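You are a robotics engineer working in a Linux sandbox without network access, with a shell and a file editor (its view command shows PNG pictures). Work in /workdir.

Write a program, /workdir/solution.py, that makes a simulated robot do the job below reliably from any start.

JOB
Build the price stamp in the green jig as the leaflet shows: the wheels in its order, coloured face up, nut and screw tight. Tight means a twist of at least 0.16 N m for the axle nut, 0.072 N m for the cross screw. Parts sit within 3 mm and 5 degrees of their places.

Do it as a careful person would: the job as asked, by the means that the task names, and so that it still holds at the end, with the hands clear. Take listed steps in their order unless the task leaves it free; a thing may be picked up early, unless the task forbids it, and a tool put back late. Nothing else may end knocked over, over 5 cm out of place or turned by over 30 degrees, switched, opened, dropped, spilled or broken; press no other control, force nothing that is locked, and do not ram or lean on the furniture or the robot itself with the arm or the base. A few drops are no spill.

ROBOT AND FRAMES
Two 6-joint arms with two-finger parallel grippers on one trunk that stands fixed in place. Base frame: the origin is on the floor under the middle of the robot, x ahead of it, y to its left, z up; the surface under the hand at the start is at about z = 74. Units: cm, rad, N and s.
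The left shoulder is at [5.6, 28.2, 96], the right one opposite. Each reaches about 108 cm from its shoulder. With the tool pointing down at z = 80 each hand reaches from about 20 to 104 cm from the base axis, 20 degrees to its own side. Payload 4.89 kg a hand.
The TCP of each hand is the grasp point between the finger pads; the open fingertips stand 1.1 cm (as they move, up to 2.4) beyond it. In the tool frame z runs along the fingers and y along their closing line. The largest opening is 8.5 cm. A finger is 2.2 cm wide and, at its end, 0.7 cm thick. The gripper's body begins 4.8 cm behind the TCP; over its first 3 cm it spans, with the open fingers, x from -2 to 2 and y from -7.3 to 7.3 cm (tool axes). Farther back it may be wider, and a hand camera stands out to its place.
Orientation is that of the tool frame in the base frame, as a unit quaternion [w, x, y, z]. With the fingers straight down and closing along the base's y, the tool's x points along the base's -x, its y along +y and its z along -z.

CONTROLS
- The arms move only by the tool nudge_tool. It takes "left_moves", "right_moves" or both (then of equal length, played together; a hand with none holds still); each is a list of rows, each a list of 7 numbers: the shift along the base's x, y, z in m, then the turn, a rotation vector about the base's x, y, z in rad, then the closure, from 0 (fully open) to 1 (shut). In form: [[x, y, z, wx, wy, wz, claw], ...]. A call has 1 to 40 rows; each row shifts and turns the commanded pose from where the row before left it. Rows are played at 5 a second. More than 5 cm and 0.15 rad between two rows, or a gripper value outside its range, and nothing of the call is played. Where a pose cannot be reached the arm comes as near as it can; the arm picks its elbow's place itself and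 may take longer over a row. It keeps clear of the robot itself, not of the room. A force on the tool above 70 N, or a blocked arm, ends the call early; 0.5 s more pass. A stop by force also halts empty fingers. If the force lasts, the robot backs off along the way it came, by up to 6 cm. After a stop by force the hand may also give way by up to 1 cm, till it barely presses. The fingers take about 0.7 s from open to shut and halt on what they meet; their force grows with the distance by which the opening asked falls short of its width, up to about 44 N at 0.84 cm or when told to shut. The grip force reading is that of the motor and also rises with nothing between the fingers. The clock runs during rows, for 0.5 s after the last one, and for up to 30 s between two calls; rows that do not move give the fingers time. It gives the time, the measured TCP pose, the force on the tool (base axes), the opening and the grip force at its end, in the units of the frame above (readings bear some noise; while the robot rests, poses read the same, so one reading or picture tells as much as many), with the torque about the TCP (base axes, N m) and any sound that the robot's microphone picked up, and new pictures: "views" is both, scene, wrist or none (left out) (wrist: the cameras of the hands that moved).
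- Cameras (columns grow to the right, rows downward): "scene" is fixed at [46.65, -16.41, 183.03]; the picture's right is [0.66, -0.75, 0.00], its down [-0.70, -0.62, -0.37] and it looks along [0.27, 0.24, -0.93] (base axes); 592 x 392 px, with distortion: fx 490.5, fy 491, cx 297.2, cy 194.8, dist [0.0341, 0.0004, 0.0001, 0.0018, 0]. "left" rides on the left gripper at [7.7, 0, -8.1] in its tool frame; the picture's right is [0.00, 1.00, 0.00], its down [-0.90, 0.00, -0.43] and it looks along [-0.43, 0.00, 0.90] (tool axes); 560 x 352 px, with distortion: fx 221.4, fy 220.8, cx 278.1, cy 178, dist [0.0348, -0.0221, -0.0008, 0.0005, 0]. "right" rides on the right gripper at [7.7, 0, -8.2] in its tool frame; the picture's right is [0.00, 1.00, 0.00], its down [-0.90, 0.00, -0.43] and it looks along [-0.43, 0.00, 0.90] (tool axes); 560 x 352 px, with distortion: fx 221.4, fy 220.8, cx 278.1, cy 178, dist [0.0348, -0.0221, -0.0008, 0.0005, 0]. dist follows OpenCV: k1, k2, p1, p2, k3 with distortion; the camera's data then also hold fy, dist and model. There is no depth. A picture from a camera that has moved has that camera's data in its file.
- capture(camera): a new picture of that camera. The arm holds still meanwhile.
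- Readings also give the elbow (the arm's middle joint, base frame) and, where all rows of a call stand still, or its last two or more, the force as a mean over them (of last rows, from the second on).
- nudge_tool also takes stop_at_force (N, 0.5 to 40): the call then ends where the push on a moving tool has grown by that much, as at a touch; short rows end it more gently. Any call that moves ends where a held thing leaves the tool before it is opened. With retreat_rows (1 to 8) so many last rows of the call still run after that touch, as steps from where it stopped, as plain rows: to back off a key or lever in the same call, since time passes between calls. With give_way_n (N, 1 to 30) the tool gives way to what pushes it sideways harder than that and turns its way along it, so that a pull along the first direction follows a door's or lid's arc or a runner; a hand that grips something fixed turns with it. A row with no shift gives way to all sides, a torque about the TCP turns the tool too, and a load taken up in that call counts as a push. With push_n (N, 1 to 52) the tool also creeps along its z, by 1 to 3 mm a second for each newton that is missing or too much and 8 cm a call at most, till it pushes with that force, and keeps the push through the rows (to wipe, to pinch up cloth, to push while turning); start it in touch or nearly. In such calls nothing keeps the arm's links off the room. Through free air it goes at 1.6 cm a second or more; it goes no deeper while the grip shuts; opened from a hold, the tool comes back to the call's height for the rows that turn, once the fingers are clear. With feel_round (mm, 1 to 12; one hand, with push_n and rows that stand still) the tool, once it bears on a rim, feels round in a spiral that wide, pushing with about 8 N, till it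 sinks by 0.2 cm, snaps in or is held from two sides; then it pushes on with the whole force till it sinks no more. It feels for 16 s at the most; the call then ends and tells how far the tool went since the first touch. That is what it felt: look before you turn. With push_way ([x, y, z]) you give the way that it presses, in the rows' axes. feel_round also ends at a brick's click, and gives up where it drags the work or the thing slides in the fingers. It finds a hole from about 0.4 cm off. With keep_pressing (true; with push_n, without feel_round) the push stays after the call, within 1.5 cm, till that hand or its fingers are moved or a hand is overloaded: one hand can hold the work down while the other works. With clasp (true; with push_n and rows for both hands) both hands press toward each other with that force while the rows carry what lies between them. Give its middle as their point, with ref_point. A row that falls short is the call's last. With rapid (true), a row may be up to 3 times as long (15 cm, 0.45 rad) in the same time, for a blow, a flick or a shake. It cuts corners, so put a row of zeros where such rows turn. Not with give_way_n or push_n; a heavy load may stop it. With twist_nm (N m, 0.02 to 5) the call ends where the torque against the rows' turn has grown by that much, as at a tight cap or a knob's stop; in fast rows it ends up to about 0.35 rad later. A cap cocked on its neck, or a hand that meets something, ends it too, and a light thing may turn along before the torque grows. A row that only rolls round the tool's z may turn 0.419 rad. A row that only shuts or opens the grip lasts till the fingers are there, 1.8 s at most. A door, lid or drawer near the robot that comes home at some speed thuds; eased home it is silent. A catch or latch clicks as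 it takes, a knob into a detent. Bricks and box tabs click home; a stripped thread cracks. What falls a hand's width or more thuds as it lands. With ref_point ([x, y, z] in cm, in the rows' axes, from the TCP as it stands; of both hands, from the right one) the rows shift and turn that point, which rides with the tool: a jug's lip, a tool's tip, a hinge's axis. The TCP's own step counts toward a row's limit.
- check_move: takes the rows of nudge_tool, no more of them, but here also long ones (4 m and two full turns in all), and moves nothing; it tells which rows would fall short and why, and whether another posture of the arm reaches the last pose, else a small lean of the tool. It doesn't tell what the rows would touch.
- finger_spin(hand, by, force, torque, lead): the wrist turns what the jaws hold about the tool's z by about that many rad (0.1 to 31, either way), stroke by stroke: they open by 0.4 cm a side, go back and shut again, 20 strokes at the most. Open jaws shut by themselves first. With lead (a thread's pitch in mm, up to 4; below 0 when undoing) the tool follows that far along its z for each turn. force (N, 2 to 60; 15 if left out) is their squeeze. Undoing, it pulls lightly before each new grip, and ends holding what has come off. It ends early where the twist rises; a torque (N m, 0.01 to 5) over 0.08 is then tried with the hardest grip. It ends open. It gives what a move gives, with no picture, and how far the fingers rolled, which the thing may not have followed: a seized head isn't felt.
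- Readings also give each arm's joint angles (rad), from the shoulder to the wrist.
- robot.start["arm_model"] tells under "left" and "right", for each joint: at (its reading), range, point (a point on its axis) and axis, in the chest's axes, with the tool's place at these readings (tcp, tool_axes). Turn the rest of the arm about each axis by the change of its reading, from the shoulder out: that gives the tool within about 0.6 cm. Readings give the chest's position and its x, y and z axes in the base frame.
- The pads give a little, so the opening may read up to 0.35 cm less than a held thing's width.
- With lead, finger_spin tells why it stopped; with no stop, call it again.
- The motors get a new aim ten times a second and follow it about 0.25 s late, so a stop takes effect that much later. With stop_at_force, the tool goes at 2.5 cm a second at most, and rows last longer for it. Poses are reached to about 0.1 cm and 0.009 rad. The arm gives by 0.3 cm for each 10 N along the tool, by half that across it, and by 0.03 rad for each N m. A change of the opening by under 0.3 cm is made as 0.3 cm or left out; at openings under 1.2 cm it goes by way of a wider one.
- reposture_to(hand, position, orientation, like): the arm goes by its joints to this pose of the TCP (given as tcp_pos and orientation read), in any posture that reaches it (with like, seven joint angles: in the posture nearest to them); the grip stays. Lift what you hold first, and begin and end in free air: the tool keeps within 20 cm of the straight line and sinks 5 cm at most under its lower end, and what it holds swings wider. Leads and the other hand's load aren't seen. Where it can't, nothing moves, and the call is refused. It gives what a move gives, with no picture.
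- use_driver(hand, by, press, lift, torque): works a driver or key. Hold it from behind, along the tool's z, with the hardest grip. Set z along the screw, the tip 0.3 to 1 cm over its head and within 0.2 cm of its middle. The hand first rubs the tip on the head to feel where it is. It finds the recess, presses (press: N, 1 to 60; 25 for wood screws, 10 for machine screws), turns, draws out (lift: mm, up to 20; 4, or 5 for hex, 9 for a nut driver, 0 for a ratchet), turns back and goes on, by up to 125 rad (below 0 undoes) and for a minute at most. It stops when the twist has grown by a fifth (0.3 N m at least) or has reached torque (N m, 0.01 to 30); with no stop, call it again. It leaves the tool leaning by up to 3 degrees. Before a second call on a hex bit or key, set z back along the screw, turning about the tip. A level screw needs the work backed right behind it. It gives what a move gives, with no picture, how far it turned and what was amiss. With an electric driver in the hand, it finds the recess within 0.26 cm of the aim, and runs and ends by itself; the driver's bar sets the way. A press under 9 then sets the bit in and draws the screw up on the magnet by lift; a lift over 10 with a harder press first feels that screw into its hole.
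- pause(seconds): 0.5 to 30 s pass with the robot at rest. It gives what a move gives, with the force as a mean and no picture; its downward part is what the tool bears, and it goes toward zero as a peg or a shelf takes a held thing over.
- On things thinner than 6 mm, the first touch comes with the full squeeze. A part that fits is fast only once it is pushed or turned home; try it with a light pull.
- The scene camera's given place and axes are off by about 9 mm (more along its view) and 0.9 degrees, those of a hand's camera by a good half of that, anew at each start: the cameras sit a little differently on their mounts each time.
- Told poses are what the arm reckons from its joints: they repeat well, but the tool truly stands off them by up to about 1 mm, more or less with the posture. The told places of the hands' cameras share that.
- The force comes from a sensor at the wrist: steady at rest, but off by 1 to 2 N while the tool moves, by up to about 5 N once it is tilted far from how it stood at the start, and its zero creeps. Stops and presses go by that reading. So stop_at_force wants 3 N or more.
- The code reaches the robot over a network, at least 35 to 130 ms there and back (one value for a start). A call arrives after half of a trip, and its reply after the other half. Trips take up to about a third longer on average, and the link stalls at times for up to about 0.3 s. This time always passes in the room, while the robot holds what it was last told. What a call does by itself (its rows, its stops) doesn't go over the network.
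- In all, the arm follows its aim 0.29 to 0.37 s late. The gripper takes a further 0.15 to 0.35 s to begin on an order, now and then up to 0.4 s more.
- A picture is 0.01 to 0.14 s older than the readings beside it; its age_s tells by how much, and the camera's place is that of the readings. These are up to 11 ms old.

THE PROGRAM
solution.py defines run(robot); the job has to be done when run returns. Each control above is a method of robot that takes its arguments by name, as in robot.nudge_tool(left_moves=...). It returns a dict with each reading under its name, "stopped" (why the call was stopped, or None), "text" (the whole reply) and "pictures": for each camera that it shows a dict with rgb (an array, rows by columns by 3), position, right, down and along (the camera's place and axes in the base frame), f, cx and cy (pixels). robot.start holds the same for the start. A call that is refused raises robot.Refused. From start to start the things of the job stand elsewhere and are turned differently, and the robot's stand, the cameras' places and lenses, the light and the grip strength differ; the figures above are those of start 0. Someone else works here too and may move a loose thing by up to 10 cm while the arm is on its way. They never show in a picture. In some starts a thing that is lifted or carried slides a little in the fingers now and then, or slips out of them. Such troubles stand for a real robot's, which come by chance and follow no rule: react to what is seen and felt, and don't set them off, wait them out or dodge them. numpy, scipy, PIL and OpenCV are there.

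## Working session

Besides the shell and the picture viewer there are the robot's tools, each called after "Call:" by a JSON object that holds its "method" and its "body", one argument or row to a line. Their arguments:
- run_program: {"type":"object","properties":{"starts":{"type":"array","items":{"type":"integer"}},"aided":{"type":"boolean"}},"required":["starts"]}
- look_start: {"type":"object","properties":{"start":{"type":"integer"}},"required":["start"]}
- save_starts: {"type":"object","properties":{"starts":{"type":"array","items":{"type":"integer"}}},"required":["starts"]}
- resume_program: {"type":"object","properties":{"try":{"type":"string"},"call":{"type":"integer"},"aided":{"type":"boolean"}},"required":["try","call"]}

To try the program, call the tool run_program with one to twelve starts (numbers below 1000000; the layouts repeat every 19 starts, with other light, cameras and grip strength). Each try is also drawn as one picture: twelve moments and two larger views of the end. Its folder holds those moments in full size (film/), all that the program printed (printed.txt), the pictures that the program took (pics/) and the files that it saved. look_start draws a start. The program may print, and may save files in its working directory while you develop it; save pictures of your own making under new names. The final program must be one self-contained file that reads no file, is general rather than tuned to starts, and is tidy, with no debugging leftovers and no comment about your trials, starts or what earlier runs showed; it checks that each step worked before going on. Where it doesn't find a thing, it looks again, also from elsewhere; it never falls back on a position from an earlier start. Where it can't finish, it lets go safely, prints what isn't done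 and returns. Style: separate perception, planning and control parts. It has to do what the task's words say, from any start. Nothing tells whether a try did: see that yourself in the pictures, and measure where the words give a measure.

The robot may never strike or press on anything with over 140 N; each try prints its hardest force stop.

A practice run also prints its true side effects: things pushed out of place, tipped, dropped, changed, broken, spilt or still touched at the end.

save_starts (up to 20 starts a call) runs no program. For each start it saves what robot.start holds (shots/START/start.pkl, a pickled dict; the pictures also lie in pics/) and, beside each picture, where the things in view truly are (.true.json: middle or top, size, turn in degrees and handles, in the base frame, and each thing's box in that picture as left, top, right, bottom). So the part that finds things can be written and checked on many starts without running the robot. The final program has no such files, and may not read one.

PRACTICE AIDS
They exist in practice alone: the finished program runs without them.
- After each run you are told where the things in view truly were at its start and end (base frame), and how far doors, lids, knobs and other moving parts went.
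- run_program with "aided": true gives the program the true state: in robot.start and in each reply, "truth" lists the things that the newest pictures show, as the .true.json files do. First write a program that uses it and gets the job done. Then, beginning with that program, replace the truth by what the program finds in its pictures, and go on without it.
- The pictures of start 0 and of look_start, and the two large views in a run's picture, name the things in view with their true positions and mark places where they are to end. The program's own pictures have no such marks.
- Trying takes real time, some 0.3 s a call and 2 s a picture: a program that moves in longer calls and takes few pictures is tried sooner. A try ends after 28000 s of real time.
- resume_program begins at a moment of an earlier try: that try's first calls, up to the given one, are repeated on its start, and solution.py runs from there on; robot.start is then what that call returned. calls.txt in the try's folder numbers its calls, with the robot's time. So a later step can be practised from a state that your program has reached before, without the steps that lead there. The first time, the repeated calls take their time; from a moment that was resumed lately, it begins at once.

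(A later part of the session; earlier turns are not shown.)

```bash
cd /workdir && cat p6_kinematics.py p8_arm.py dev/util.py dev/xlib.py
```

```text
import pickle,glob,sys,os,json
_src=''.join(open(f).read() for f in sorted(glob.glob('/workdir/dev/p[0-9]*_*.py')))
open('/workdir/tmp/_all.py','w').write(_src)
exec(compile(_src,'/workdir/tmp/_all.py','exec'))
np.set_printoptions(precision=3,suppress=True,linewidth=170)
def qpose(r,h):
    q=r[h+'_orientation']; return pose(r[h+'_tcp_pos'],Rotation.from_quat([q[1],q[2],q[3],q[0]]).as_matrix())
def mounts(start):
    s=pickle.load(open(f'/workdir/shots/{start}/start.pkl','rb'))
    return {h:Mount(qpose(s,h),s['pictures'][h]) for h in ('left','right')}
def load(f,m,h=None):
    d=pickle.load(open(f,'rb')); L=d['last']
    h=h or min(('left','right'),key=lambda h:norm(np.array(L[h+'_tcp_pos'])-d['position']))
    return View(d,m,L[h+'_tcp_pos'],L[h+'_opening'])
def grid(ims,cols,out):
    H=max(i.shape[0] for i in ims);W=max(i.shape[1] for i in ims)
    ims=[np.clip(i,0,255).astype(np.uint8) for i in ims]
    ims=[np.dstack([i]*3) if i.ndim==2 else i for i in ims]
    ims=[cv2.copyMakeBorder(i,0,H-i.shape[0],0,W-i.shape[1],0) for i in ims]
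    while len(ims)%cols: ims.append(ims[0]*0)
    cv2.imwrite(out,np.vstack([np.hstack(ims[i:i+cols]) for i in range(0,len(ims),cols)])[:,:,::-1])
def ortho(v,F,xr,yr,res,ticks=True):
    "plane z=0 of frame F; x to the right, y up"
    xs=np.arange(xr[0],xr[1],res); ys=np.arange(yr[1],yr[0],-res)
    X,Y=np.meshgrid(xs,ys)
    im=sample(v.rgb,v.project(apply(F,np.stack([X,Y,0*X],-1))),cv2.INTER_CUBIC)
    return im
def overlay(v,bodies,size=440,held=False,pad=10,gain=1.0,half=None):
    uvs=[]
    for b in bodies:
        F=v.tool@b.frame if held else b.frame
        p,_=seen_outline(v,b.shape,F); uvs.append(v.project(apply(F,p)))
    uv=np.vstack(uvs)
    if len(uv)==0: uv=v.project(apply(F,b.shape.corners))
    c=(uv.min(0)+uv.max(0))/2; h=half or (uv.max(0)-uv.min(0)).max()/2+pad; k=size/2/h
    im=cv2.warpAffine(v.rgb*gain,np.array([[k,0,size/2-k*c[0]],[0,k,size/2-k*c[1]]]),(size,size),flags=cv2.INTER_CUBIC)
    im=np.clip(im,0,255).astype(np.uint8)
    for p in (uv-c)*k+size/2: cv2.circle(im,tuple(np.round(p).astype(int).tolist()),1,(255,0,255),-1)
    return np.ascontiguousarray(im[::-1,::-1])
def show(F): return '%s yaw %.2f lean %.2f'%(F[:3,3],np.degrees(yaw_of(F)),np.degrees(lean_of(F)))
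def ld(f):
    d=pickle.load(open(f,'rb')); v=View.__new__(View); m=Mount.__new__(Mount); m.true=d['true']; m.told=d['told']
    v.rgb=d['rgb'].astype(np.float32); v.mount=m; v.size=np.array(v.rgb.shape[1::-1]); v.cache={}
    for k in ('tool','opening','focal','centre','dist'): setattr(v,k,d[k])
    return v
# ---- experiment helpers (dev only)
import pickle
np.set_printoptions(precision=3,suppress=True,linewidth=170)
MOUNTS0={'left':[[0.00359, -0.90157, -0.43263, 8.01782], [0.99999, 0.00498, -0.00207, 0.07007], [0.00402, -0.43261, 0.90157, -9.25659], [0.0, 0.0, 0.0, 1.0]],
'right':[[0.00469, -0.90526, -0.42483, 7.51662], [0.99993, 0.00884, -0.0078, 0.06646], [0.01082, -0.42476, 0.90524, -7.03225], [0.0, 0.0, 0.0, 1.0]]}
JIG=level_pose((79.8,8.51,74.02),rad(-90))
def show(F): return '%s yaw %.2f lean %.2f'%(F[:3,3],np.degrees(yaw_of(F)),np.degrees(lean_of(F)))
class Rob:
    def __init__(s,robot):
        s.r=robot; s.start=dict(robot.start); s.Refused=robot.Refused; s.truth={}
        d=pickle.load(open('/workdir/shots/0/start.pkl','rb')) if False else None
    def __getattr__(s,k):
        def f(**kw):
            r=getattr(s.r,k)(**kw)
            if r.get('truth'): s.seen=r['truth']
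            return r
        return f
def setup(robot):
    rb=Rob(robot); arms={}
    if 'arm_model' not in rb.start: rb.start['arm_model']=ARM_MODEL
    pics=dict(rb.start.get('pictures') or {})
    for h in ('left','right'):
        if h not in pics: pics[h]=robot.capture(camera=h)['pictures'][h]
    rb.start['pictures']=pics
    if 'left_tcp_pos' not in rb.start: rb.start.update({k:v for k,v in robot.pause(seconds=.5).items() if k!='pictures'})
    for h in ('left','right'):
        a=arms[h]=Arm(rb,h); a.mount.told=np.array(TOLD0[h]); a.mount.true=np.array(MOUNTS0[h])
        a.closure=1.0 if a.reading('gripper_force')>30 else max(0,1-a.opening/8.51)
    return rb,arms['left'],arms['right']
def snap(a,name):
    v=a.look()
    pickle.dump(dict(rgb=v.rgb.astype(np.uint8),tool=v.tool,opening=v.opening,focal=v.focal,centre=v.centre,dist=v.dist,true=v.mount.true,told=v.mount.told),open(name+'.pkl','wb'))
    return v
def st(a,tag):
    r=a.reply
    print('%-14s'%tag,'t',r['t'],a.tool[:3,3],'F',r.get(a.hand+'_mean force',r[a.hand+'_wrist_force']),'T',r[a.hand+'_torque'],'op',a.opening,'gf',r[a.hand+'_gripper_force'],'|',r['stopped'],'|',r.get('sound'))
def extra(a):
    print('   TEXT', ' / '.join(l for l in a.reply['text'].split('\n') if not l.startswith(('left_','right_','chest','t:'))))
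def aim_at(target,axes,dist):
    return pose(np.array(target)-axes@(np.array([7.7,0,-8.1])+dist*np.array([-.43,0,.903])),axes)
def tips_at(point,axes,opening):
    return pose(np.array(point)-axes[:,2]*fingertip(opening),axes)
def up(a,z):
    T=a.tool; T[2,3]=max(z,T[2,3]); return T
def over(T,z):
    T=T.copy(); T[2,3]=z; return T
def truth(rb,name,near):
    c=[t for t in rb.seen if t['name']==name]
    return min(c,key=lambda t:norm(np.array(t['centre'][:2])-near[:2]))
def locate(rb,a,name,shape,near,heading,tag,tilt=0,z=92,guess=None,spread=(.5,.5,.2,0,0,.2)):
    vs=[]
    for k,dy in enumerate((-3,3)):
        A=tool_axes(heading,tilt)
        T=aim_at(np.array(near)+A[:,1]*dy,A,z-74+7)
        if k==0: a.move(up(a,z),over(T,max(z,T[2,3])),T)
        else: a.move(T)
        vs.append(snap(a,f'{tag}{k}'))
    t=truth(rb,name,np.array(near)); print(t)
    F=guess(t)
    F=best_guesses(vs,shape,[F],shift_grid(.4,.1))[0]
    b=fit(vs,shape,F,spread); print(tag,show(b.frame),'support %.2f'%b.support)
    return b.frame
def in_hand(a,shape,G,tag,spread=(.3,.1,.3,.02,.1,.02)):
    v=snap(a,tag); b=fit([v],shape,G,spread,held=True)
    print(tag,'in hand offset',offset_between(G,b.frame),'support %.2f'%b.support)
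    return b.frame,v
def descend(a,dz,force=5,tag='descend',step=.3):
    s=a.move(shifted(a.tool,-EZ*dz),stride=step,stop_at_force=force); st(a,tag); return s
ARM_MODEL={'left': {'at': [0.02827, 0.09407, 0.0, 1.86122, 1.95564, 1.5708, 0.0288], 'range': [[-2.96706, 2.96706], [-1.65806, 1.95477], [0.0, 0.0], [0.03491, 2.86234], [-1.15192, 4.76475], [-2.96706, 2.96706], [-3.05433, 3.05433]], 'point': [[6.0, 42.0, 0.0], [5.61, 28.21, 0.0], [5.61, 28.21, 0.0], [9.97, 41.19, 42.31], [46.3, 40.16, 27.61], [45.94, 27.46, 27.61], [55.93, 27.18, 17.61]], 'axis': [[0.0, 0.0, -1.0], [0.0283, 0.9996, 0.0], [0.0, 0.0, 0.0], [0.0283, 0.9996, 0.0], [-0.0283, -0.9996, 0.0], [0.9996, -0.0283, 0.0003], [-0.0003, 0.0, 1.0]], 'slides': [False, False, False, False, False, False, False], 'tcp': [55.94, 27.18, 3.41], 'tool_axes': [[-1.0, -0.0005, -0.0003], [-0.0005, 1.0, 0.0], [0.0003, 0.0, -1.0]]}, 'right': {'at': [0.13701, 0.42795, 0.0, 1.44042, 1.86803, 1.57115, 0.13736], 'range': [[-2.96706, 2.96706], [-1.65806, 1.95477], [0.0, 0.0], [0.03491, 2.86234], [-1.15192, 4.76475], [-2.96706, 2.96706], [-3.05433, 3.05433]], 'point': [[6.0, -42.0, 0.0], [4.12, -28.33, 0.0], [4.12, -28.33, 0.0], [23.38, -38.9, 38.67], [60.5, -33.78, 27.17], [58.77, -21.2, 27.17], [68.67, -19.84, 17.17]], 'axis': [[0.0, 0.0, 1.0], [-0.1366, 0.9906, 0.0], [0.0, 0.0, 0.0], [-0.1366, 0.9906, 0.0], [0.1366, -0.9906, 0.0], [-0.9906, -0.1366, 0.0004], [-0.0003, -0.0003, -1.0]], 'slides': [False, False, False, False, False, False, False], 'tcp': [68.67, -19.84, 2.96], 'tool_axes': [[-1.0, 0.0003, 0.0003], [0.0003, 1.0, -0.0003], [-0.0003, -0.0003, -1.0]]}}
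TOLD0={'left': [[7.582562763618613e-05, -0.9029381256509756, -0.42977056145852643, 7.649999999999999], [0.9999999255301443, 0.00023109308248095775, -0.0003090884873681152, 0.14000000000000057], [0.0003784047832514463, -0.42977050601674605, 0.9029380759320821, -8.030000000000001], [0.0, 0.0, 0.0, 1.0]], 'right': [[-0.0006331054096648883, -0.9032075931455782, -0.4292034981937038, 7.809999999999995], [0.9999997635420521, -0.0004565836183801683, -0.0005142443383241655, -0.00999999999999801], [0.00026850210487962793, -0.4292037222759978, 0.9032076686405226, -8.149999999999991], [0.0, 0.0, 0.0, 1.0]]}
_log=open('log.txt','w')
import builtins
def print(*a): builtins.print(*a,file=_log,flush=True)
def st(a,tag):
    r=a.reply
    print('%-10s'%tag,'t',r['t'],a.tool[:3,3],'F',r.get(a.hand+'_mean force',r[a.hand+'_wrist_force']),'T',r[a.hand+'_torque'],'op',a.opening,'gf',r[a.hand+'_gripper_force'],'|',(r['stopped'] or '').replace('the force on the tool changed by as much as was asked; the commanded pose now lies on the row\'s line, as far along as the tool got','TOUCH'))
def extra(a):
    t=[l for l in a.reply['text'].split('\n') if not l.startswith(('left_','right_','chest','t:','left joints allow','right joints allow','stopped in row'))]
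    if t: print('   TEXT', ' / '.join(t))
PL=level_pose((79.79,8.49,74.95),rad(-90))
HEX=[(0,0),(0,1),(0,-1),(.87,.5),(-.87,-.5),(-.87,.5),(.87,-.5),(0,2),(0,-2),(.87,1.5),(-.87,-1.5),(-.87,1.5),(.87,-1.5),(1.7,0),(-1.7,0)]
def peck(a,T,depth,pitch,lift=.3):
    "T: tool pose where the part's bottom is level with the rim"
    for k,o in enumerate(HEX):
        H=shifted(T,(o[0]*pitch,o[1]*pitch,lift))
        if k: a.move(over(a.tool,H[2,3]))
        a.settle(H)
        s=descend(a,lift+depth,force=4,step=.1,tag='peck%d'%k); print('     off',(a.tool-T)[:3,3])
        if not s or a.tool[2,3]<T[2,3]-depth*.7: return True
def lying(p,yaw): return level_pose((p[0],p[1],74.33),yaw)@pose(rotation=rot(EY*rad(80)))@pose((0,0,-.88))
def find_screw(rb,R,p,tag):
    vs=[]
    for k,(h,t) in enumerate(((0,0),(60,0),(-60,0),(0,20))):
        A=tool_axes(rad(h),rad(t)); R.move(aim_at((p[0],p[1],74.3),A,17.5)); vs.append(snap(R,f'{tag}{k}')); tr=truth(rb,'cross screw',np.array(p)); p=tr['centre']
    F=best_guesses(vs,SCREW_SHAPE,[lying(p,rad(a)) for a in range(0,360,10)],shift_grid(.3,.05))[0]
    b=fit(vs,SCREW_SHAPE,F,(.02,.3,.3,.2,0,0),reaches=(2,1.5,1.5,1.5)); print(tr,show(b.frame),apply(b.frame,(0,0,.88)),b.support); return b.framecat: p6_kinematics.py: No such file or directory
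cat: p8_arm.py: No such file or directory
```

```bash
cd /workdir/dev && cat p0_geometry.py p1_camera.py p2_solids.py p3_models.py
```

```text
import functools
import itertools
import math
from dataclasses import dataclass

import cv2
import numpy as np
from scipy import ndimage
from scipy.spatial.transform import Rotation

# ======================================================================================
# Geometry (cm, rad; poses are 4x4 matrices)
# ======================================================================================

EX, EY, EZ = np.eye(3)
DOWN = np.diag([-1.0, 1.0, -1.0])
rad = math.radians


def rot(vector):
    return cv2.Rodrigues(np.asarray(vector, float))[0]


def rotvec(matrix):
    return Rotation.from_matrix(matrix).as_rotvec()


def pose(position=(0, 0, 0), rotation=np.eye(3)):
    out = np.eye(4)
    out[:3, :3], out[:3, 3] = rotation, position
    return out


def inverse(frame):
    return pose(-frame[:3, :3].T @ frame[:3, 3], frame[:3, :3].T)


def apply(frame, points):
    return np.asarray(points, float) @ frame[:3, :3].T + frame[:3, 3]


def shifted(frame, shift):
    """The frame moved along the base's axes."""
    return pose(frame[:3, 3] + shift, frame[:3, :3])


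def stepped(frame, step):
    """The frame moved and turned in its own axes by [x, y, z, wx, wy, wz]."""
    return frame @ pose(step[:3], rot(step[3:]))


def level_pose(position, yaw=0.0):
    return pose(position, rot(EZ * yaw))


def yaw_of(frame):
    return math.atan2(frame[1, 0], frame[0, 0])


def lean_of(frame):
    return math.acos(min(1.0, frame[2, 2]))


def wrap(angle):
    return (angle + math.pi) % (2 * math.pi) - math.pi


def norm(vector):
    return float(np.linalg.norm(vector))


def unit(vectors):
    return vectors / np.maximum(np.linalg.norm(vectors, axis=-1, keepdims=True), 1e-9)


def tool_axes(heading=0.0, tilt=0.0):
    """Fingers down, the camera behind them; tilt swings the fingertips toward the heading."""
    return rot(EZ * heading) @ rot(EY * -tilt) @ DOWN


# ======================================================================================
# Perception: cameras
# ======================================================================================

class Mount:
    """Where a hand's camera sits on its tool: as told, and as calibrated."""

    def __init__(self, tool, picture):
        axes = tool[:3, :3].T @ camera_axes(picture)
        self.told = pose(tool[:3, :3].T @ (picture["position"] - tool[:3, 3]), axes)
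        self.true = self.told.copy()


def camera_axes(picture):
    u, _, vt = np.linalg.svd(np.column_stack([picture[k] for k in ("right", "down", "along")]))
    return u @ vt


class View:
    """A picture with its lens and the pose of the tool that carried the camera."""

    def __init__(self, picture, mount, tcp, opening):
        self.rgb = np.asarray(picture["rgb"], np.float32)
        self.mount, self.opening = mount, opening
        self.tool = pose(tcp, camera_axes(picture) @ mount.told[:3, :3].T)
        self.focal = np.array([picture["f"], picture.get("fy", picture["f"])], float)
        self.centre = np.array([picture["cx"], picture["cy"]], float)
        self.dist = np.array(picture.get("dist", np.zeros(5)), float)
        self.size = np.array(self.rgb.shape[1::-1])
        self.cache = {}

    @property
    def camera(self):
        return self.tool @ self.mount.true

    @property
    def eye(self):
        return self.camera[:3, 3]

    def project(self, points):
        """Pixels of base-frame points; far outside the picture for those out of sight."""
        local = apply(inverse(self.camera), points)
        depth = np.maximum(local[..., 2], 1e-3)
        x, y = local[..., 0] / depth, local[..., 1] / depth
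        r2 = x * x + y * y
        k1, k2, p1, p2, k3 = self.dist
        gain = 1 + r2 * (k1 + r2 * (k2 + r2 * k3))
        bent = np.stack([x * gain + 2 * p1 * x * y + p2 * (r2 + 2 * x * x),
                         y * gain + p1 * (r2 + 2 * y * y) + 2 * p2 * x * y], -1)
        limit = 1.3 * np.sum((self.size / 2 / self.focal) ** 2)
        return np.where((r2 < limit)[..., None], bent * self.focal + self.centre, -1000.0)

    def rays(self, pixels):
        pixels = np.asarray(pixels, float)
        lens = np.array([[self.focal[0], 0, self.centre[0]], [0, self.focal[1], self.centre[1]], [0, 0, 1]])
        flat = cv2.undistortPointsIter(pixels.reshape(-1, 1, 2), lens, self.dist, None, None,
                                       (cv2.TERM_CRITERIA_COUNT, 20, 0)).reshape(pixels.shape)
        return unit(np.concatenate([flat, np.ones_like(flat[..., :1])], -1) @ self.camera[:3, :3].T)

    def on_plane(self, pixels, height):
        rays = self.rays(pixels)
        return self.eye + rays * ((height - self.eye[2]) / np.minimum(rays[..., 2], -1e-3))[..., None]


def sample(image, pixels, method=cv2.INTER_LINEAR):
    """The image's values at an array of pixels."""
    flat = pixels.reshape(-1, 2).astype(np.float32)
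    rows = np.concatenate([flat, np.zeros((-len(flat) % 512, 2), np.float32)]).reshape(-1, 512, 2)
    values = cv2.remap(image, rows, None, method, borderMode=cv2.BORDER_REPLICATE)
    return values.reshape(-1, *image.shape[2:])[:len(flat)].reshape(pixels.shape[:-1] + image.shape[2:])


# ======================================================================================
# Perception: solid models and their outlines
# ======================================================================================

def circle(radius, x=0.0, y=0.0, sides=24):
    angles = np.arange(sides) * 2 * math.pi / sides
    return np.column_stack([x + radius * np.cos(angles), y + radius * np.sin(angles)])


def rectangle(x0, x1, y0, y1):
    return np.array([[x0, y0], [x1, y0], [x1, y1], [x0, y1]], float)


def tongue(radius, length):
    """A half disc round the origin, drawn out along x to a square end."""
    angles = np.linspace(math.pi / 2, 3 * math.pi / 2, 13)
    arc = radius * np.column_stack([np.cos(angles), np.sin(angles)])
    return np.vstack([arc, [[length, -radius], [length, radius]]])


def at_height(outline, z):
    return np.column_stack([outline, np.full(len(outline), z)])


class Lines:
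    """Straight pieces, each between two faces, cut into evenly spread sample points."""

    def __init__(self, starts, ends, normals_a, normals_b, crease, spacing):
        counts = np.maximum(1, np.round(np.linalg.norm(ends - starts, axis=1) / spacing)).astype(int)
        index = np.repeat(np.arange(len(starts)), counts)
        share = np.concatenate([(np.arange(n) + 0.5) / n for n in counts])[:, None]
        self.points = starts[index] * (1 - share) + ends[index] * share
        self.tangents = unit(ends - starts)[index]
        self.normals_a, self.normals_b, self.crease = normals_a[index], normals_b[index], crease[index]

    def drawn(self, eye):
        """Which samples lie on a silhouette or on a sharp edge that faces the eye."""
        sight = eye - self.points
        a, b = (np.sum(sight * normals, 1) > 0 for normals in (self.normals_a, self.normals_b))
        return (a != b) | (a & b & self.crease)


class Solid:
    """A convex body between two counter-clockwise rings of corners, the upper one last."""

    def __init__(self, lower, upper, rims=(True, True), spacing=0.2):
        self.corners = np.vstack([lower, upper])
        count = len(lower)
        next_lower, next_upper = np.roll(lower, -1, 0), np.roll(upper, -1, 0)
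        sides = unit(np.cross(next_lower - lower, upper - lower))
        up = unit(np.cross(lower - lower.mean(0), next_lower - lower.mean(0)).sum(0))
        self.normals = np.vstack([sides, -up, up])
        self.offsets = np.sum(self.normals * np.vstack([lower, lower[0], upper[0]]), 1)
        before = np.roll(sides, 1, 0)
        pieces = [(lower, upper, before, sides, np.sum(before * sides, 1) < 0.7)]
        for shown, ring, after, cap in zip(rims, (lower, upper), (next_lower, next_upper), (-up, up)):
            if shown:
                pieces.append((ring, after, sides, np.tile(cap, (count, 1)), np.ones(count, bool)))
        self.lines = Lines(*(np.concatenate(column) for column in zip(*pieces)), spacing)

    def depth(self, points):
        """How far points lie inside (negative outside)."""
        return (self.offsets - points @ self.normals.T).min(-1)

    def hides(self, eye, points, margin=-0.02):
        """Whether the sight line to each point passes through the body grown by the margin."""
        room = self.offsets + margin - self.normals @ eye
        rate = (points - eye) @ self.normals.T
        with np.errstate(divide="ignore", invalid="ignore"):
            cut = room / rate
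        enter = np.where(rate < 0, cut, 0).max(1)
        leave = np.where(rate > 0, cut, 1).min(1)
        return enter < np.minimum(leave, 1)


def prism(outline, z0, z1, **options):
    return Solid(at_height(outline, z0), at_height(outline, z1), **options)


def turned(profile, frame=np.eye(4), sides=24, spacing=0.2):
    """A lathed body round the frame's z, from its (height, radius) pairs."""
    rings = [apply(frame, at_height(circle(radius, sides=sides), z)) for z, radius in profile]
    last = len(rings) - 2
    return [Solid(rings[i], rings[i + 1], (i == 0, i == last), spacing) for i in range(last + 1)]


def marking(outline, z, spacing=0.2):
    """A closed line on a face that looks up: a hole's rim, or a print's border."""
    ring = at_height(outline, z)
    ups = np.tile(EZ, (len(ring), 1))
    return Lines(ring, np.roll(ring, -1, 0), ups, ups, np.ones(len(ring), bool), spacing)


class Shape:
    """A thing's model: convex bodies, and lines on them."""

    def __init__(self, solids, markings=()):
        self.solids = list(solids)
        self.lines = [solid.lines for solid in self.solids] + list(markings)
        self.points = np.vstack([lines.points for lines in self.lines])
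        self.tangents = np.vstack([lines.tangents for lines in self.lines])
        self.corners = np.vstack([solid.corners for solid in self.solids])

    def depth(self, points):
        return np.max([solid.depth(points) for solid in self.solids], 0)

    def hides(self, eye, points, margin=-0.02):
        return np.any([solid.hides(eye, points, margin) for solid in self.solids], 0)

    def outline(self, eye):
        """The indices of the sample points that an eye in the shape's frame sees as edges."""
        index = np.flatnonzero(np.concatenate([lines.drawn(eye) for lines in self.lines]))
        return index[~self.hides(eye, self.points[index])]
# ======================================================================================
# Perception: the things' models. Origins lie at the bottom, on the axis of the axle where
# a part has one, and x runs from the axle toward the handle.
# ======================================================================================

TABLE = 74.0
TRAY_FLOOR = 0.5
JIG_TOP = 0.95
PLATE = 0.38
AXLE = 8.5
BLOCK_X, BLOCK = 4.3, 6.15
WHEEL, SPACER, COVER, NUT = 0.9, 0.4, 0.38, 1.4
SCREW, SCREW_HEAD = 1.75, 0.35
ALONG_X = np.array([[0.0, 1, 0], [0, 0, 1], [1, 0, 0]]).T
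SHEET = pose((0, 0, 0.45), rot(EX * rad(60)))
WHEEL_ICONS = [(11.0, 26.3), (19.1, 26.3), (-13.2, 17.45), (-5.1, 17.45), (2.95, 17.45)]
KNOB = [(1.6, 0.9), (2.4, 0.68), (3.4, 0.56), (4.6, 0.93), (5.8, 1.36), (6.8, 1.35), (7.6, 1.11), (7.9, 0.6)]

JIG_SHAPE = Shape(
    [prism(rectangle(-4, 14, -4.2, 4.2), 0, JIG_TOP), prism(rectangle(9.35, 10.27, -1.18, 1.18), JIG_TOP, 2.95)],
    [marking(rectangle(-2.45, 7.06, -2.45, 2.45), 1.18), marking(tongue(1.595, 6.2), 1.18)]
    + [marking(circle(0.39, x, y, 12), 0.93) for x in (-3.17, 13.24) for y in (-3.32, 3.32)])
AXLE_SHAPE = Shape(
    [prism(tongue(1.5, 6.1), 0, PLATE), *turned([(PLATE, 0.4), (AXLE - 0.2, 0.4), (AXLE, 0.3)])]
    + [prism(circle(0.25, x, 0, 12), PLATE, 1.2) for x in (3.5, 5.1)])
BLOCK_SHAPE = Shape(
    [prism(rectangle(-1.6, 1.6, -1.3, 1.3), 0, BLOCK), *turned(KNOB, pose((0, 0, 3.08), ALONG_X))],
    [marking(circle(0.24, sides=12), BLOCK)])
WHEEL_SHAPE = Shape([prism(circle(2.06, sides=10) @ rot(EZ * math.pi / 2)[:2, :2], 0, WHEEL)],
                    [marking(circle(1.73), WHEEL), marking(circle(0.46), WHEEL)])
SPACER_SHAPE = Shape([prism(circle(1.3, sides=36), 0, SPACER)], [marking(circle(0.45), SPACER)])
COVER_SHAPE = Shape([prism(tongue(1.5, 6.1), 0, COVER)],
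                    [marking(circle(0.44), COVER), marking(circle(0.29, BLOCK_X, 0, 16), COVER)])
NUT_SHAPE = Shape([prism(circle(1.4, sides=36), 0, NUT)], [marking(circle(0.47), NUT)])
SCREW_SHAPE = Shape([prism(circle(0.185), 0, SCREW - SCREW_HEAD, spacing=0.08),
                     prism(circle(0.43), SCREW - SCREW_HEAD, SCREW, spacing=0.08)])
LEAFLET_SHAPE = Shape([Solid(*(apply(SHEET, at_height(rectangle(-21, 21, 0, 30), z)) for z in (-0.05, 0)), spacing=0.6)])


def fingertip(opening):
    """How far the fingertips stand beyond the TCP; the fingers swing on links."""
    return math.sqrt(5.75 ** 2 - (opening / 2 - 0.57) ** 2) - 3.33


@functools.lru_cache(maxsize=256)
def hand_shape(opening):
    """The pads, links and palm in the tool frame."""
    half, tip = opening / 2, fingertip(opening)
    solids = [prism(rectangle(-3.1, 3.1, -3.8, 3.8), -14, -6.4)]
    for side in (-1, 1):
        def ring(width, inner, outer, z):
            return at_height(rectangle(-width, width, *sorted((side * inner, side * outer))), z)
        solids += [Solid(ring(1.1, half, half + 0.75, tip - 3.75), ring(1.1, half, half + 0.7, tip)),
                   Solid(ring(0.75, half + 0.5, half + 1.6, tip - 4.4), ring(0.75, half + 0.5, half + 1.2, tip - 0.5)),
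                   Solid(ring(1.95, 0.7, 7.0, -8.0), ring(1.95, half + 0.1, half + 3.0, tip - 4.4))]
    return Shape(solids)
```

```bash
cd /workdir/dev && cat p4_fitting.py p5_finding.py p6_kinematics.py p8_arm.py
```

```text
# ======================================================================================
# Perception: fitting models to the edges in pictures
# ======================================================================================

@dataclass
class Body:
    """A shape at a pose: in the base frame, or in the tool frame while it is held."""
    shape: Shape
    frame: np.ndarray
    support: float = 0.0

    def hides(self, eye, points, margin):
        back = inverse(self.frame)
        return self.shape.hides(apply(back, eye), apply(back, points), margin)


def in_sight(view, points, blockers=()):
    """Which points lie in the picture, with neither the fingers nor a blocker before them."""
    pixels = view.project(points)
    seen = np.all((pixels > 4) & (pixels < view.size - 5), 1)
    for body in (Body(hand_shape(round(view.opening, 1)), view.tool), *blockers):
        seen[seen] = ~body.hides(view.eye, points[seen], 0.06)
    return seen


def seen_outline(view, shape, frame, blockers=()):
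    """The outline's points and tangents that the view shows, in the shape's frame."""
    index = shape.outline(apply(inverse(frame), view.eye))
    index = index[in_sight(view, apply(frame, shape.points[index]), blockers)]
    return shape.points[index], shape.tangents[index]


def pixel_tangents(view, points, tangents):
    pixels = view.project(points)
    return pixels, unit(view.project(points + 0.02 * tangents) - pixels)


def edge_field(rgb, blur, floor=3.0):
    """Per pixel, a vector at twice the edge's angle, near unit length on clear edges."""
    gx, gy = (cv2.Sobel(rgb, cv2.CV_32F, *order, scale=0.125) for order in ((1, 0), (0, 1)))
    xx, yy, xy = (cv2.GaussianBlur(np.sum(product, 2), (0, 0), blur) for product in (gx * gx, gy * gy, gx * gy))
    return np.dstack([yy - xx, -2 * xy]) / (xx + yy + floor ** 2)[..., None]


def doubled(directions):
    x, y = directions[..., 0], directions[..., 1]
    return np.stack([x * x - y * y, 2 * x * y], -1)


def shift_scores(view, shape, frame, shifts, blockers=(), blur=0.8):
    """How well the outline lies on edges for each shift of the frame, from -1 to 1."""
    points, tangents = seen_outline(view, shape, frame, blockers)
    if len(points) < 8:
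        return np.zeros(len(shifts))
    stride = 1 + len(points) // 150
    points, tangents = apply(frame, points[::stride]), tangents[::stride] @ frame[:3, :3].T
    directions = doubled(pixel_tangents(view, points, tangents)[1])
    if blur not in view.cache:
        view.cache[blur] = edge_field(view.rgb, blur)
    found = sample(view.cache[blur], view.project(points + shifts[:, None]))
    return np.sum(found * directions, 2).mean(1)


def shift_grid(reach, step, heights=(0.0,)):
    ticks = np.arange(-round(reach / step), round(reach / step) + 1) * step
    return np.array([(x, y, z) for x in ticks for y in ticks for z in heights])


def best_guesses(views, shape, frames, shifts, count=1, blockers=(), blur=0.8):
    """The best shift of each frame; the best few of these."""
    ranked = []
    for frame in frames:
        scores = sum(shift_scores(view, shape, frame, shifts, blockers, blur) for view in views)
        ranked.append((scores.max(), shifted(frame, shifts[scores.argmax()])))
    return [frame for _, frame in sorted(ranked, key=lambda entry: -entry[0])[:count]]


def nearest_edges(view, points, tangents, reach):
    """For each outline point: the edge pixel next to it, the outline's normal, and a weight."""
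    pixels, along = pixel_tangents(view, points, tangents)
    across = along[:, ::-1] * (-1, 1)
    offsets = np.arange(-reach - 1, reach + 1.01, 0.25)
    comb = pixels[:, None] + offsets[:, None] * across[:, None]
    profile = sum(sample(view.rgb, comb + k * along[:, None], cv2.INTER_CUBIC) for k in (-1, 0, 1)) / 3
    slope = np.linalg.norm(profile[:, 4:] - profile[:, :-4], axis=2)
    before, middle, after, offsets = slope[:, :-2], slope[:, 1:-1], slope[:, 2:], offsets[3:-3]
    merit = ((middle >= before) & (middle > after)) * np.minimum(middle, 25) * np.exp(-1.4 * (offsets / reach) ** 2)
    best = merit.argmax(1)
    a, b, c, merit = (values[np.arange(len(points)), best] for values in (before, middle, after, merit))
    offset = offsets[best] + 0.25 * np.clip(0.5 * (a - c) / np.minimum(a - 2 * b + c, -1e-6), -1, 1)
    return pixels + across * offset[:, None], across, np.where(merit > 0, np.clip((b - 3) / 10, 0, 1), 0)


def offset_between(frame, other):
    """The step that takes the frame to the other."""
    relative = inverse(frame) @ other
    return np.concatenate([relative[:3, 3], rotvec(relative[:3, :3])])


def robust_step(jacobian, misses, weights, scale, spread, strayed):
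    """A least-squares step that plays down outliers and is tied to a prior."""
    prior = (0.5 / np.maximum(spread, 1e-5)) ** 2
    step = np.zeros(len(prior))
    for _ in range(4):
        trust = weights / (1 + ((misses - jacobian @ step) / scale) ** 2)
        step = np.linalg.solve(jacobian.T @ (jacobian * trust[:, None]) + np.diag(prior),
                               jacobian.T @ (trust * misses) - prior * strayed)
    return step


def pose_jacobian(view, frame, points, across):
    """How the points' pixels move across the outline with each of the frame's six steps."""
    pixels = view.project(apply(frame, points))
    moved = view.project(np.array([apply(stepped(frame, step), points) for step in np.eye(6) * 1e-4]))
    return np.sum((moved - pixels) * across, 2).T / 1e-4


def fit(views, shape, frame, spread, held=False, blockers=(), prior=None, reaches=(3, 2, 2, 1.5, 1.5, 1.5)):
    """Pulls the shape onto the edges near it; spread bounds each of its frame's six steps."""
    prior = frame if prior is None else prior
    for reach in reaches:
        rows = []
        for view in views:
            place = view.tool @ frame if held else frame
            points, tangents = seen_outline(view, shape, place, blockers)
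            if len(points) >= 8:
                edges, across, weights = nearest_edges(view, apply(place, points), tangents @ place[:3, :3].T, reach)
                misses = np.sum((edges - view.project(apply(place, points))) * across, 1)
                rows.append((pose_jacobian(view, place, points, across), misses, weights))
        if not rows:
            return Body(shape, frame)
        jacobian, misses, weights = (np.concatenate(column) for column in zip(*rows))
        step = robust_step(jacobian, misses, weights, reach / 4, np.array(spread), offset_between(prior, frame))
        frame = stepped(frame, step)
    return Body(shape, frame, float(np.mean(np.minimum(2 * weights, 1) * (np.abs(misses) < 0.7))))


def mount_step(views, frame, marks, spread, prior):
    """One step for the camera's mount and the jig's pose, from (points, pixels, normals, weights) per view."""
    mount, rows = views[0].mount, []
    start = mount.true
    for view, (points, pixels, across, weights) in zip(views, marks):
        world = apply(frame, points)
        here, by_mount = view.project(world), []
        for step in np.eye(6) * 1e-4:
            mount.true = stepped(start, step)
            by_mount.append(np.sum((view.project(world) - here) * across, 1) / 1e-4)
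        mount.true = start
        rows.append((np.column_stack([pose_jacobian(view, frame, points, across), *by_mount]),
                     np.sum((pixels - here) * across, 1), weights))
    jacobian, misses, weights = (np.concatenate(column) for column in zip(*rows))
    strayed = np.concatenate([offset_between(prior, frame), offset_between(mount.told, start)])
    scale = max(0.35, float(np.median(np.abs(misses))))
    step = robust_step(jacobian, misses, weights, scale, np.array([*spread, 1, 1, 1, 0.02, 0.02, 0.02]), strayed)
    mount.true = stepped(start, step[6:])
    return stepped(frame, step[:6])


def calibrate(views, frame):
    """Finds the camera's true mount, and the jig with it, from varied views of the jig."""
    turns = [stepped(frame, [0, 0, 0, 0, 0, angle]) for angle in (-0.04, 0, 0.04)]
    shifts, spread, prior = shift_grid(2.4, 0.24, (-1.2, -0.6, 0, 0.6, 1.2)), (3, 3, 0.004, 0, 0, 0.2), frame
    guesses = [best_guesses([view], JIG_SHAPE, turns, shifts, blur=1.3)[0] for view in views]
    alone = [fit([view], JIG_SHAPE, guess, (1, 1, 1, 0.02, 0.02, 0.05)) for view, guess in zip(views, guesses)]
    marks = []
    for view, body in zip(views, alone):
        points, tangents = seen_outline(view, JIG_SHAPE, body.frame)
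        pixels, along = pixel_tangents(view, apply(body.frame, points), tangents @ body.frame[:3, :3].T)
        marks.append((points, pixels, along[:, ::-1] * (-1, 1), np.full(len(points), body.support ** 2)))
    for _ in range(6):
        frame = mount_step(views, frame, marks, spread, prior)
    for reach in (2.5, 2, 1.5, 1.5, 1.5):
        outlines = [seen_outline(view, JIG_SHAPE, frame) for view in views]
        marks = [(points, *nearest_edges(view, apply(frame, points), tangents @ frame[:3, :3].T, reach))
                 for view, (points, tangents) in zip(views, outlines)]
        frame = mount_step(views, frame, marks, spread, prior)
    return fit(views, JIG_SHAPE, frame, (0.1, 0.1, 0, 0, 0, 0.01), reaches=(1.5,))


# ======================================================================================
# Perception: finding things
# ======================================================================================

# hue, its tolerance (degrees), and the least saturation
TINTS = {"red": (0, 16, 0.45), "blue": (225, 25, 0.35), "yellow": (48, 10, 0.55), "brass": (42, 9, 0.62),
         "green": (148, 25, 0.28)}


def tinted(rgb, tint):
    """How well pixels match a tint, from 0 to 1."""
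    hue, width, least = TINTS[tint]
    hsv = cv2.cvtColor(np.float32(rgb).reshape(-1, 1, 3), cv2.COLOR_RGB2HSV).reshape(rgb.shape)
    miss = np.abs((hsv[..., 0] - hue + 180) % 360 - 180)
    saturation = hsv[..., 1] * hsv[..., 2] / (hsv[..., 2] + 6)
    return np.clip(2.5 - 2 * miss / width, 0, 1) * np.clip(0.5 + 8 * (saturation - least), 0, 1)


def clear_pixels(view, blockers=()):
    """1 where the picture shows neither the hand nor a blocker, else 0."""
    pixels = np.stack(np.meshgrid(*(np.arange(1.5, size, 4) for size in view.size)), -1)
    far = (view.eye + 200 * view.rays(pixels)).reshape(-1, 3)
    hidden = [body.hides(view.eye, far, 0.15) for body in (Body(hand_shape(round(view.opening, 1)), view.tool), *blockers)]
    clear = cv2.erode(np.float32(~np.any(hidden, 0)).reshape(pixels.shape[:2]), np.ones((2, 2)))
    clear = cv2.resize(clear, tuple(view.size), interpolation=cv2.INTER_NEAREST)
    clear[[0, -1]] = clear[:, [0, -1]] = 0
    return clear


class Plan:
    """A view laid flat on a level plane: rows run along the base's y, columns along its x."""

    def __init__(self, view, height, pitch=0.2, blockers=()):
        slant = 1.3 * (view.eye[2] - height)
        centre = view.on_plane(view.centre, height)[:2]
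        low = np.maximum(np.maximum(view.eye[:2] - 1.3 * slant, centre - slant), (25, -75))
        high = np.minimum(np.minimum(view.eye[:2] + 1.3 * slant, centre + slant), (120, 80))
        xs, ys = (np.arange(a, max(b, a + 20), pitch) for a, b in zip(low, high))
        self.points = np.stack(np.broadcast_arrays(xs, ys[:, None], height), -1)
        pixels = view.project(self.points)
        self.view, self.pitch = view, pitch
        self.rgb = sample(view.rgb, pixels)
        self.valid = sample(clear_pixels(view, blockers), pixels) > 0.99

    def kernel(self, reach):
        """The x and y of a filter's cells."""
        ticks = np.arange(-math.ceil(reach / self.pitch), math.ceil(reach / self.pitch) + 1) * self.pitch
        return np.meshgrid(ticks, ticks)

    def peaks(self, score, least, apart):
        """The score's local maxima above a least value: their scores, and their rows and columns."""
        window = np.ones((2 * round(apart / self.pitch) + 1,) * 2)
        rows, columns = np.nonzero((score >= cv2.dilate(score, window)) & (score > least) & self.valid)
        return [(float(score[cell]), cell) for cell in zip(rows, columns)]


def patch_sightings(plan, match, inside, around, least):
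    """Where a patch of the given outline matches and its surroundings do not."""
    kernel = np.float32(inside / inside.sum() - around / around.sum())
    score = cv2.filter2D(np.float32(match * plan.valid), -1, kernel, borderType=cv2.BORDER_CONSTANT)
    return [(value, level_pose(plan.points[cell])) for value, cell in plan.peaks(score, least, 1.5)]


def find_jig(views):
    """The jig's pose to about a centimetre, or None."""
    guesses = []
    for view in views:
        plan = Plan(view, TABLE + JIG_TOP, 0.4)
        green = tinted(plan.rgb, "green") * plan.valid > 0.5
        outlines = cv2.findContours(np.uint8(green), cv2.RETR_EXTERNAL, cv2.CHAIN_APPROX_NONE)[0]
        for outline in outlines:
            corners = cv2.boxPoints(cv2.minAreaRect(np.float32(plan.points[outline[:, 0, 1], outline[:, 0, 0], :2])))
            short, long = sorted((corners[1] - corners[0], corners[2] - corners[1]), key=norm)
            if 7 < norm(short) < 11 and 15 < norm(long) < 21:
                yaw = math.atan2(long[1], long[0])
                frames = [level_pose((*corners.mean(0), TABLE), yaw + turn) @ pose((-5, 0, 0)) for turn in (0, math.pi)]
                shifts = shift_grid(1.2, 0.2, (-1.2, -0.6, 0, 0.6, 1.2))
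                guess = best_guesses([view], JIG_SHAPE, frames, shifts)[0]
                guesses.append(fit([view], JIG_SHAPE, guess, (1, 1, 1, 0, 0, 0.1)))
    best = max(guesses, key=lambda body: body.support, default=None)
    return best and level_pose((*best.frame[:2, 3], TABLE), yaw_of(best.frame))


# ======================================================================================
# Planning: kinematics
# ======================================================================================

ROLL_LIMIT = rad(170)


def split_axes(axes):
    """A tool's heading, and the rotation vector that then swings it away from straight down."""
    normal = np.cross(-EZ, axes[:, 2])
    swing = unit(normal) * math.atan2(norm(normal), -axes[2, 2])
    return yaw_of(rot(-swing) @ axes @ DOWN), swing


class Linkage:
    """An arm's lengths, taken from the robot's model, and its elbow-up inverse kinematics."""

    def __init__(self, model, chest):
        points = apply(chest, model["point"])
        axes = np.array(model["axis"]) @ chest[:3, :3].T
        across = axes[1]
        self.base = points[0]
        self.upper, self.fore = (norm(np.cross(points[b] - points[a], across)) for a, b in ((1, 3), (3, 4)))
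        self.offset = (points[5] - self.base) @ across
        self.wrist = abs((points[6] - points[5]) @ axes[5])
        self.hand = abs((apply(chest, model["tcp"]) - points[5]) @ axes[6])

    def bearing(self, tool):
        """The direction in which the arm points when the tool is there."""
        x, y, _ = tool[:3, 3] - self.hand * tool[:3, 2] - self.base
        return math.atan2(y, x) - math.asin(np.clip(self.offset / math.hypot(x, y), -1, 1))

    def roll(self, tool):
        return wrap(split_axes(tool[:3, :3])[0] - self.bearing(tool))

    def posture(self, tool):
        """The reach to spare, and the links as spheres (centres, radii); None out of reach."""
        ahead, across = rot(EZ * self.bearing(tool))[:, :2].T
        centre = tool[:3, 3] - self.hand * tool[:3, 2]
        pivot = unit(np.cross(tool[:3, 2], across))
        knuckle = centre - self.wrist * pivot - self.offset * across
        span = norm(knuckle - self.base)
        spare = self.upper + self.fore - span
        if spare < 0.6 or span < 18 or abs(tool[:3, 2] @ across) > 0.93 or -tool[:3, 0] @ pivot < math.cos(ROLL_LIMIT):
            return None
        lift = math.atan2(knuckle[2] - self.base[2], (knuckle - self.base) @ ahead) + math.acos(
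            (span ** 2 + self.upper ** 2 - self.fore ** 2) / (2 * span * self.upper))
        elbow = self.base + self.upper * (ahead * math.cos(lift) + EZ * math.sin(lift))
        side = unit(self.offset * across)
        links = [(elbow, elbow + 18 * side, 6.5), (elbow, knuckle, 5.0), (knuckle - 2 * side, knuckle + 13 * side, 4.5),
                 (centre - (self.wrist + 2) * pivot, centre, 4.5),
                 (centre - 2 * tool[:3, 2], tool[:3, 3] - 12 * tool[:3, 2], 4.5)]
        centres = np.vstack([np.linspace(start, end, 6) for start, end, _ in links])
        return spare, centres, np.repeat([radius for _, _, radius in links], 6)

    def between(self, start, goal, stride=4.0, turn=0.12):
        """Poses on the straight way to the goal, with the wrist rolling within its range."""
        ends = [split_axes(frame[:3, :3]) for frame in (start, goal)]
        first, last = (self.bearing(frame) + self.roll(frame) for frame in (start, goal))
        angle = abs(last - first) + norm(ends[1][1] - ends[0][1])
        count = max(1, math.ceil(norm(goal[:3, 3] - start[:3, 3]) / stride), math.ceil(angle / turn))
        return [pose(start[:3, 3] + share * (goal[:3, 3] - start[:3, 3]),
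                     rot(ends[0][1] + share * (ends[1][1] - ends[0][1])) @ tool_axes(first + share * (last - first)))
                for share in np.arange(1, count + 1) / count]


# ======================================================================================
# Control: one arm
# ======================================================================================

FULL_OPENING = 8.51


class Setback(Exception):
    """A step did not work out."""


class Arm:
    def __init__(self, robot, hand):
        self.robot, self.hand, self.reply = robot, hand, robot.start
        chest = pose(robot.start["chest position"], np.transpose(robot.start["chest axes"]))
        self.linkage = Linkage(robot.start["arm_model"][hand], chest)
        self.mount = Mount(self.tool, robot.start["pictures"][hand])
        self.closure = 0.0

    def reading(self, name):
        return np.array(self.reply[f"{self.hand}_{name}"], float)

    @property
    def tool(self):
        w, x, y, z = self.reading("orientation")
        return pose(self.reading("tcp_pos"), Rotation.from_quat([x, y, z, w]).as_matrix())

    @property
    def opening(self):
        return float(self.reading("opening"))

    def play(self, steps, **options):
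        """Plays steps of [shift in cm, turn]; tells why they were stopped, if they were."""
        rows = [[*(float(v) / 100 for v in step[:3]), *map(float, step[3:]), self.closure] for step in steps]
        for first in range(0, len(rows), 40):
            self.reply = self.robot.nudge_tool(**{f"{self.hand}_moves": rows[first:first + 40]}, **options)
            if self.reply["stopped"]:
                break
        return self.reply["stopped"]

    def move(self, *goals, stride=4.0, turn=0.12, **options):
        """Goes straight from goal to goal; tells why it was stopped, if it was."""
        way = [self.tool]
        for goal in goals:
            way += self.linkage.between(way[-1], goal, stride, turn)
        steps = [[*(b[:3, 3] - a[:3, 3]), *rotvec(b[:3, :3] @ a[:3, :3].T)] for a, b in zip(way, way[1:])]
        return self.play(steps + [np.zeros(6)], **options)

    def settle(self, goal, tolerance=0.025):
        """Goes to the goal and works off the error that the joints' friction leaves."""
        for _ in range(4):
            self.move(goal)
            if norm((self.tool - goal)[:2, 3]) < tolerance:
                break

    def grip(self, opening):
        self.closure = float(np.clip(1 - opening / FULL_OPENING, 0, 1))
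        self.play(np.zeros((3, 6)))

    def look(self):
        picture = self.robot.capture(camera=self.hand)["pictures"][self.hand]
        return View(picture, self.mount, self.reading("tcp_pos"), self.opening)
```

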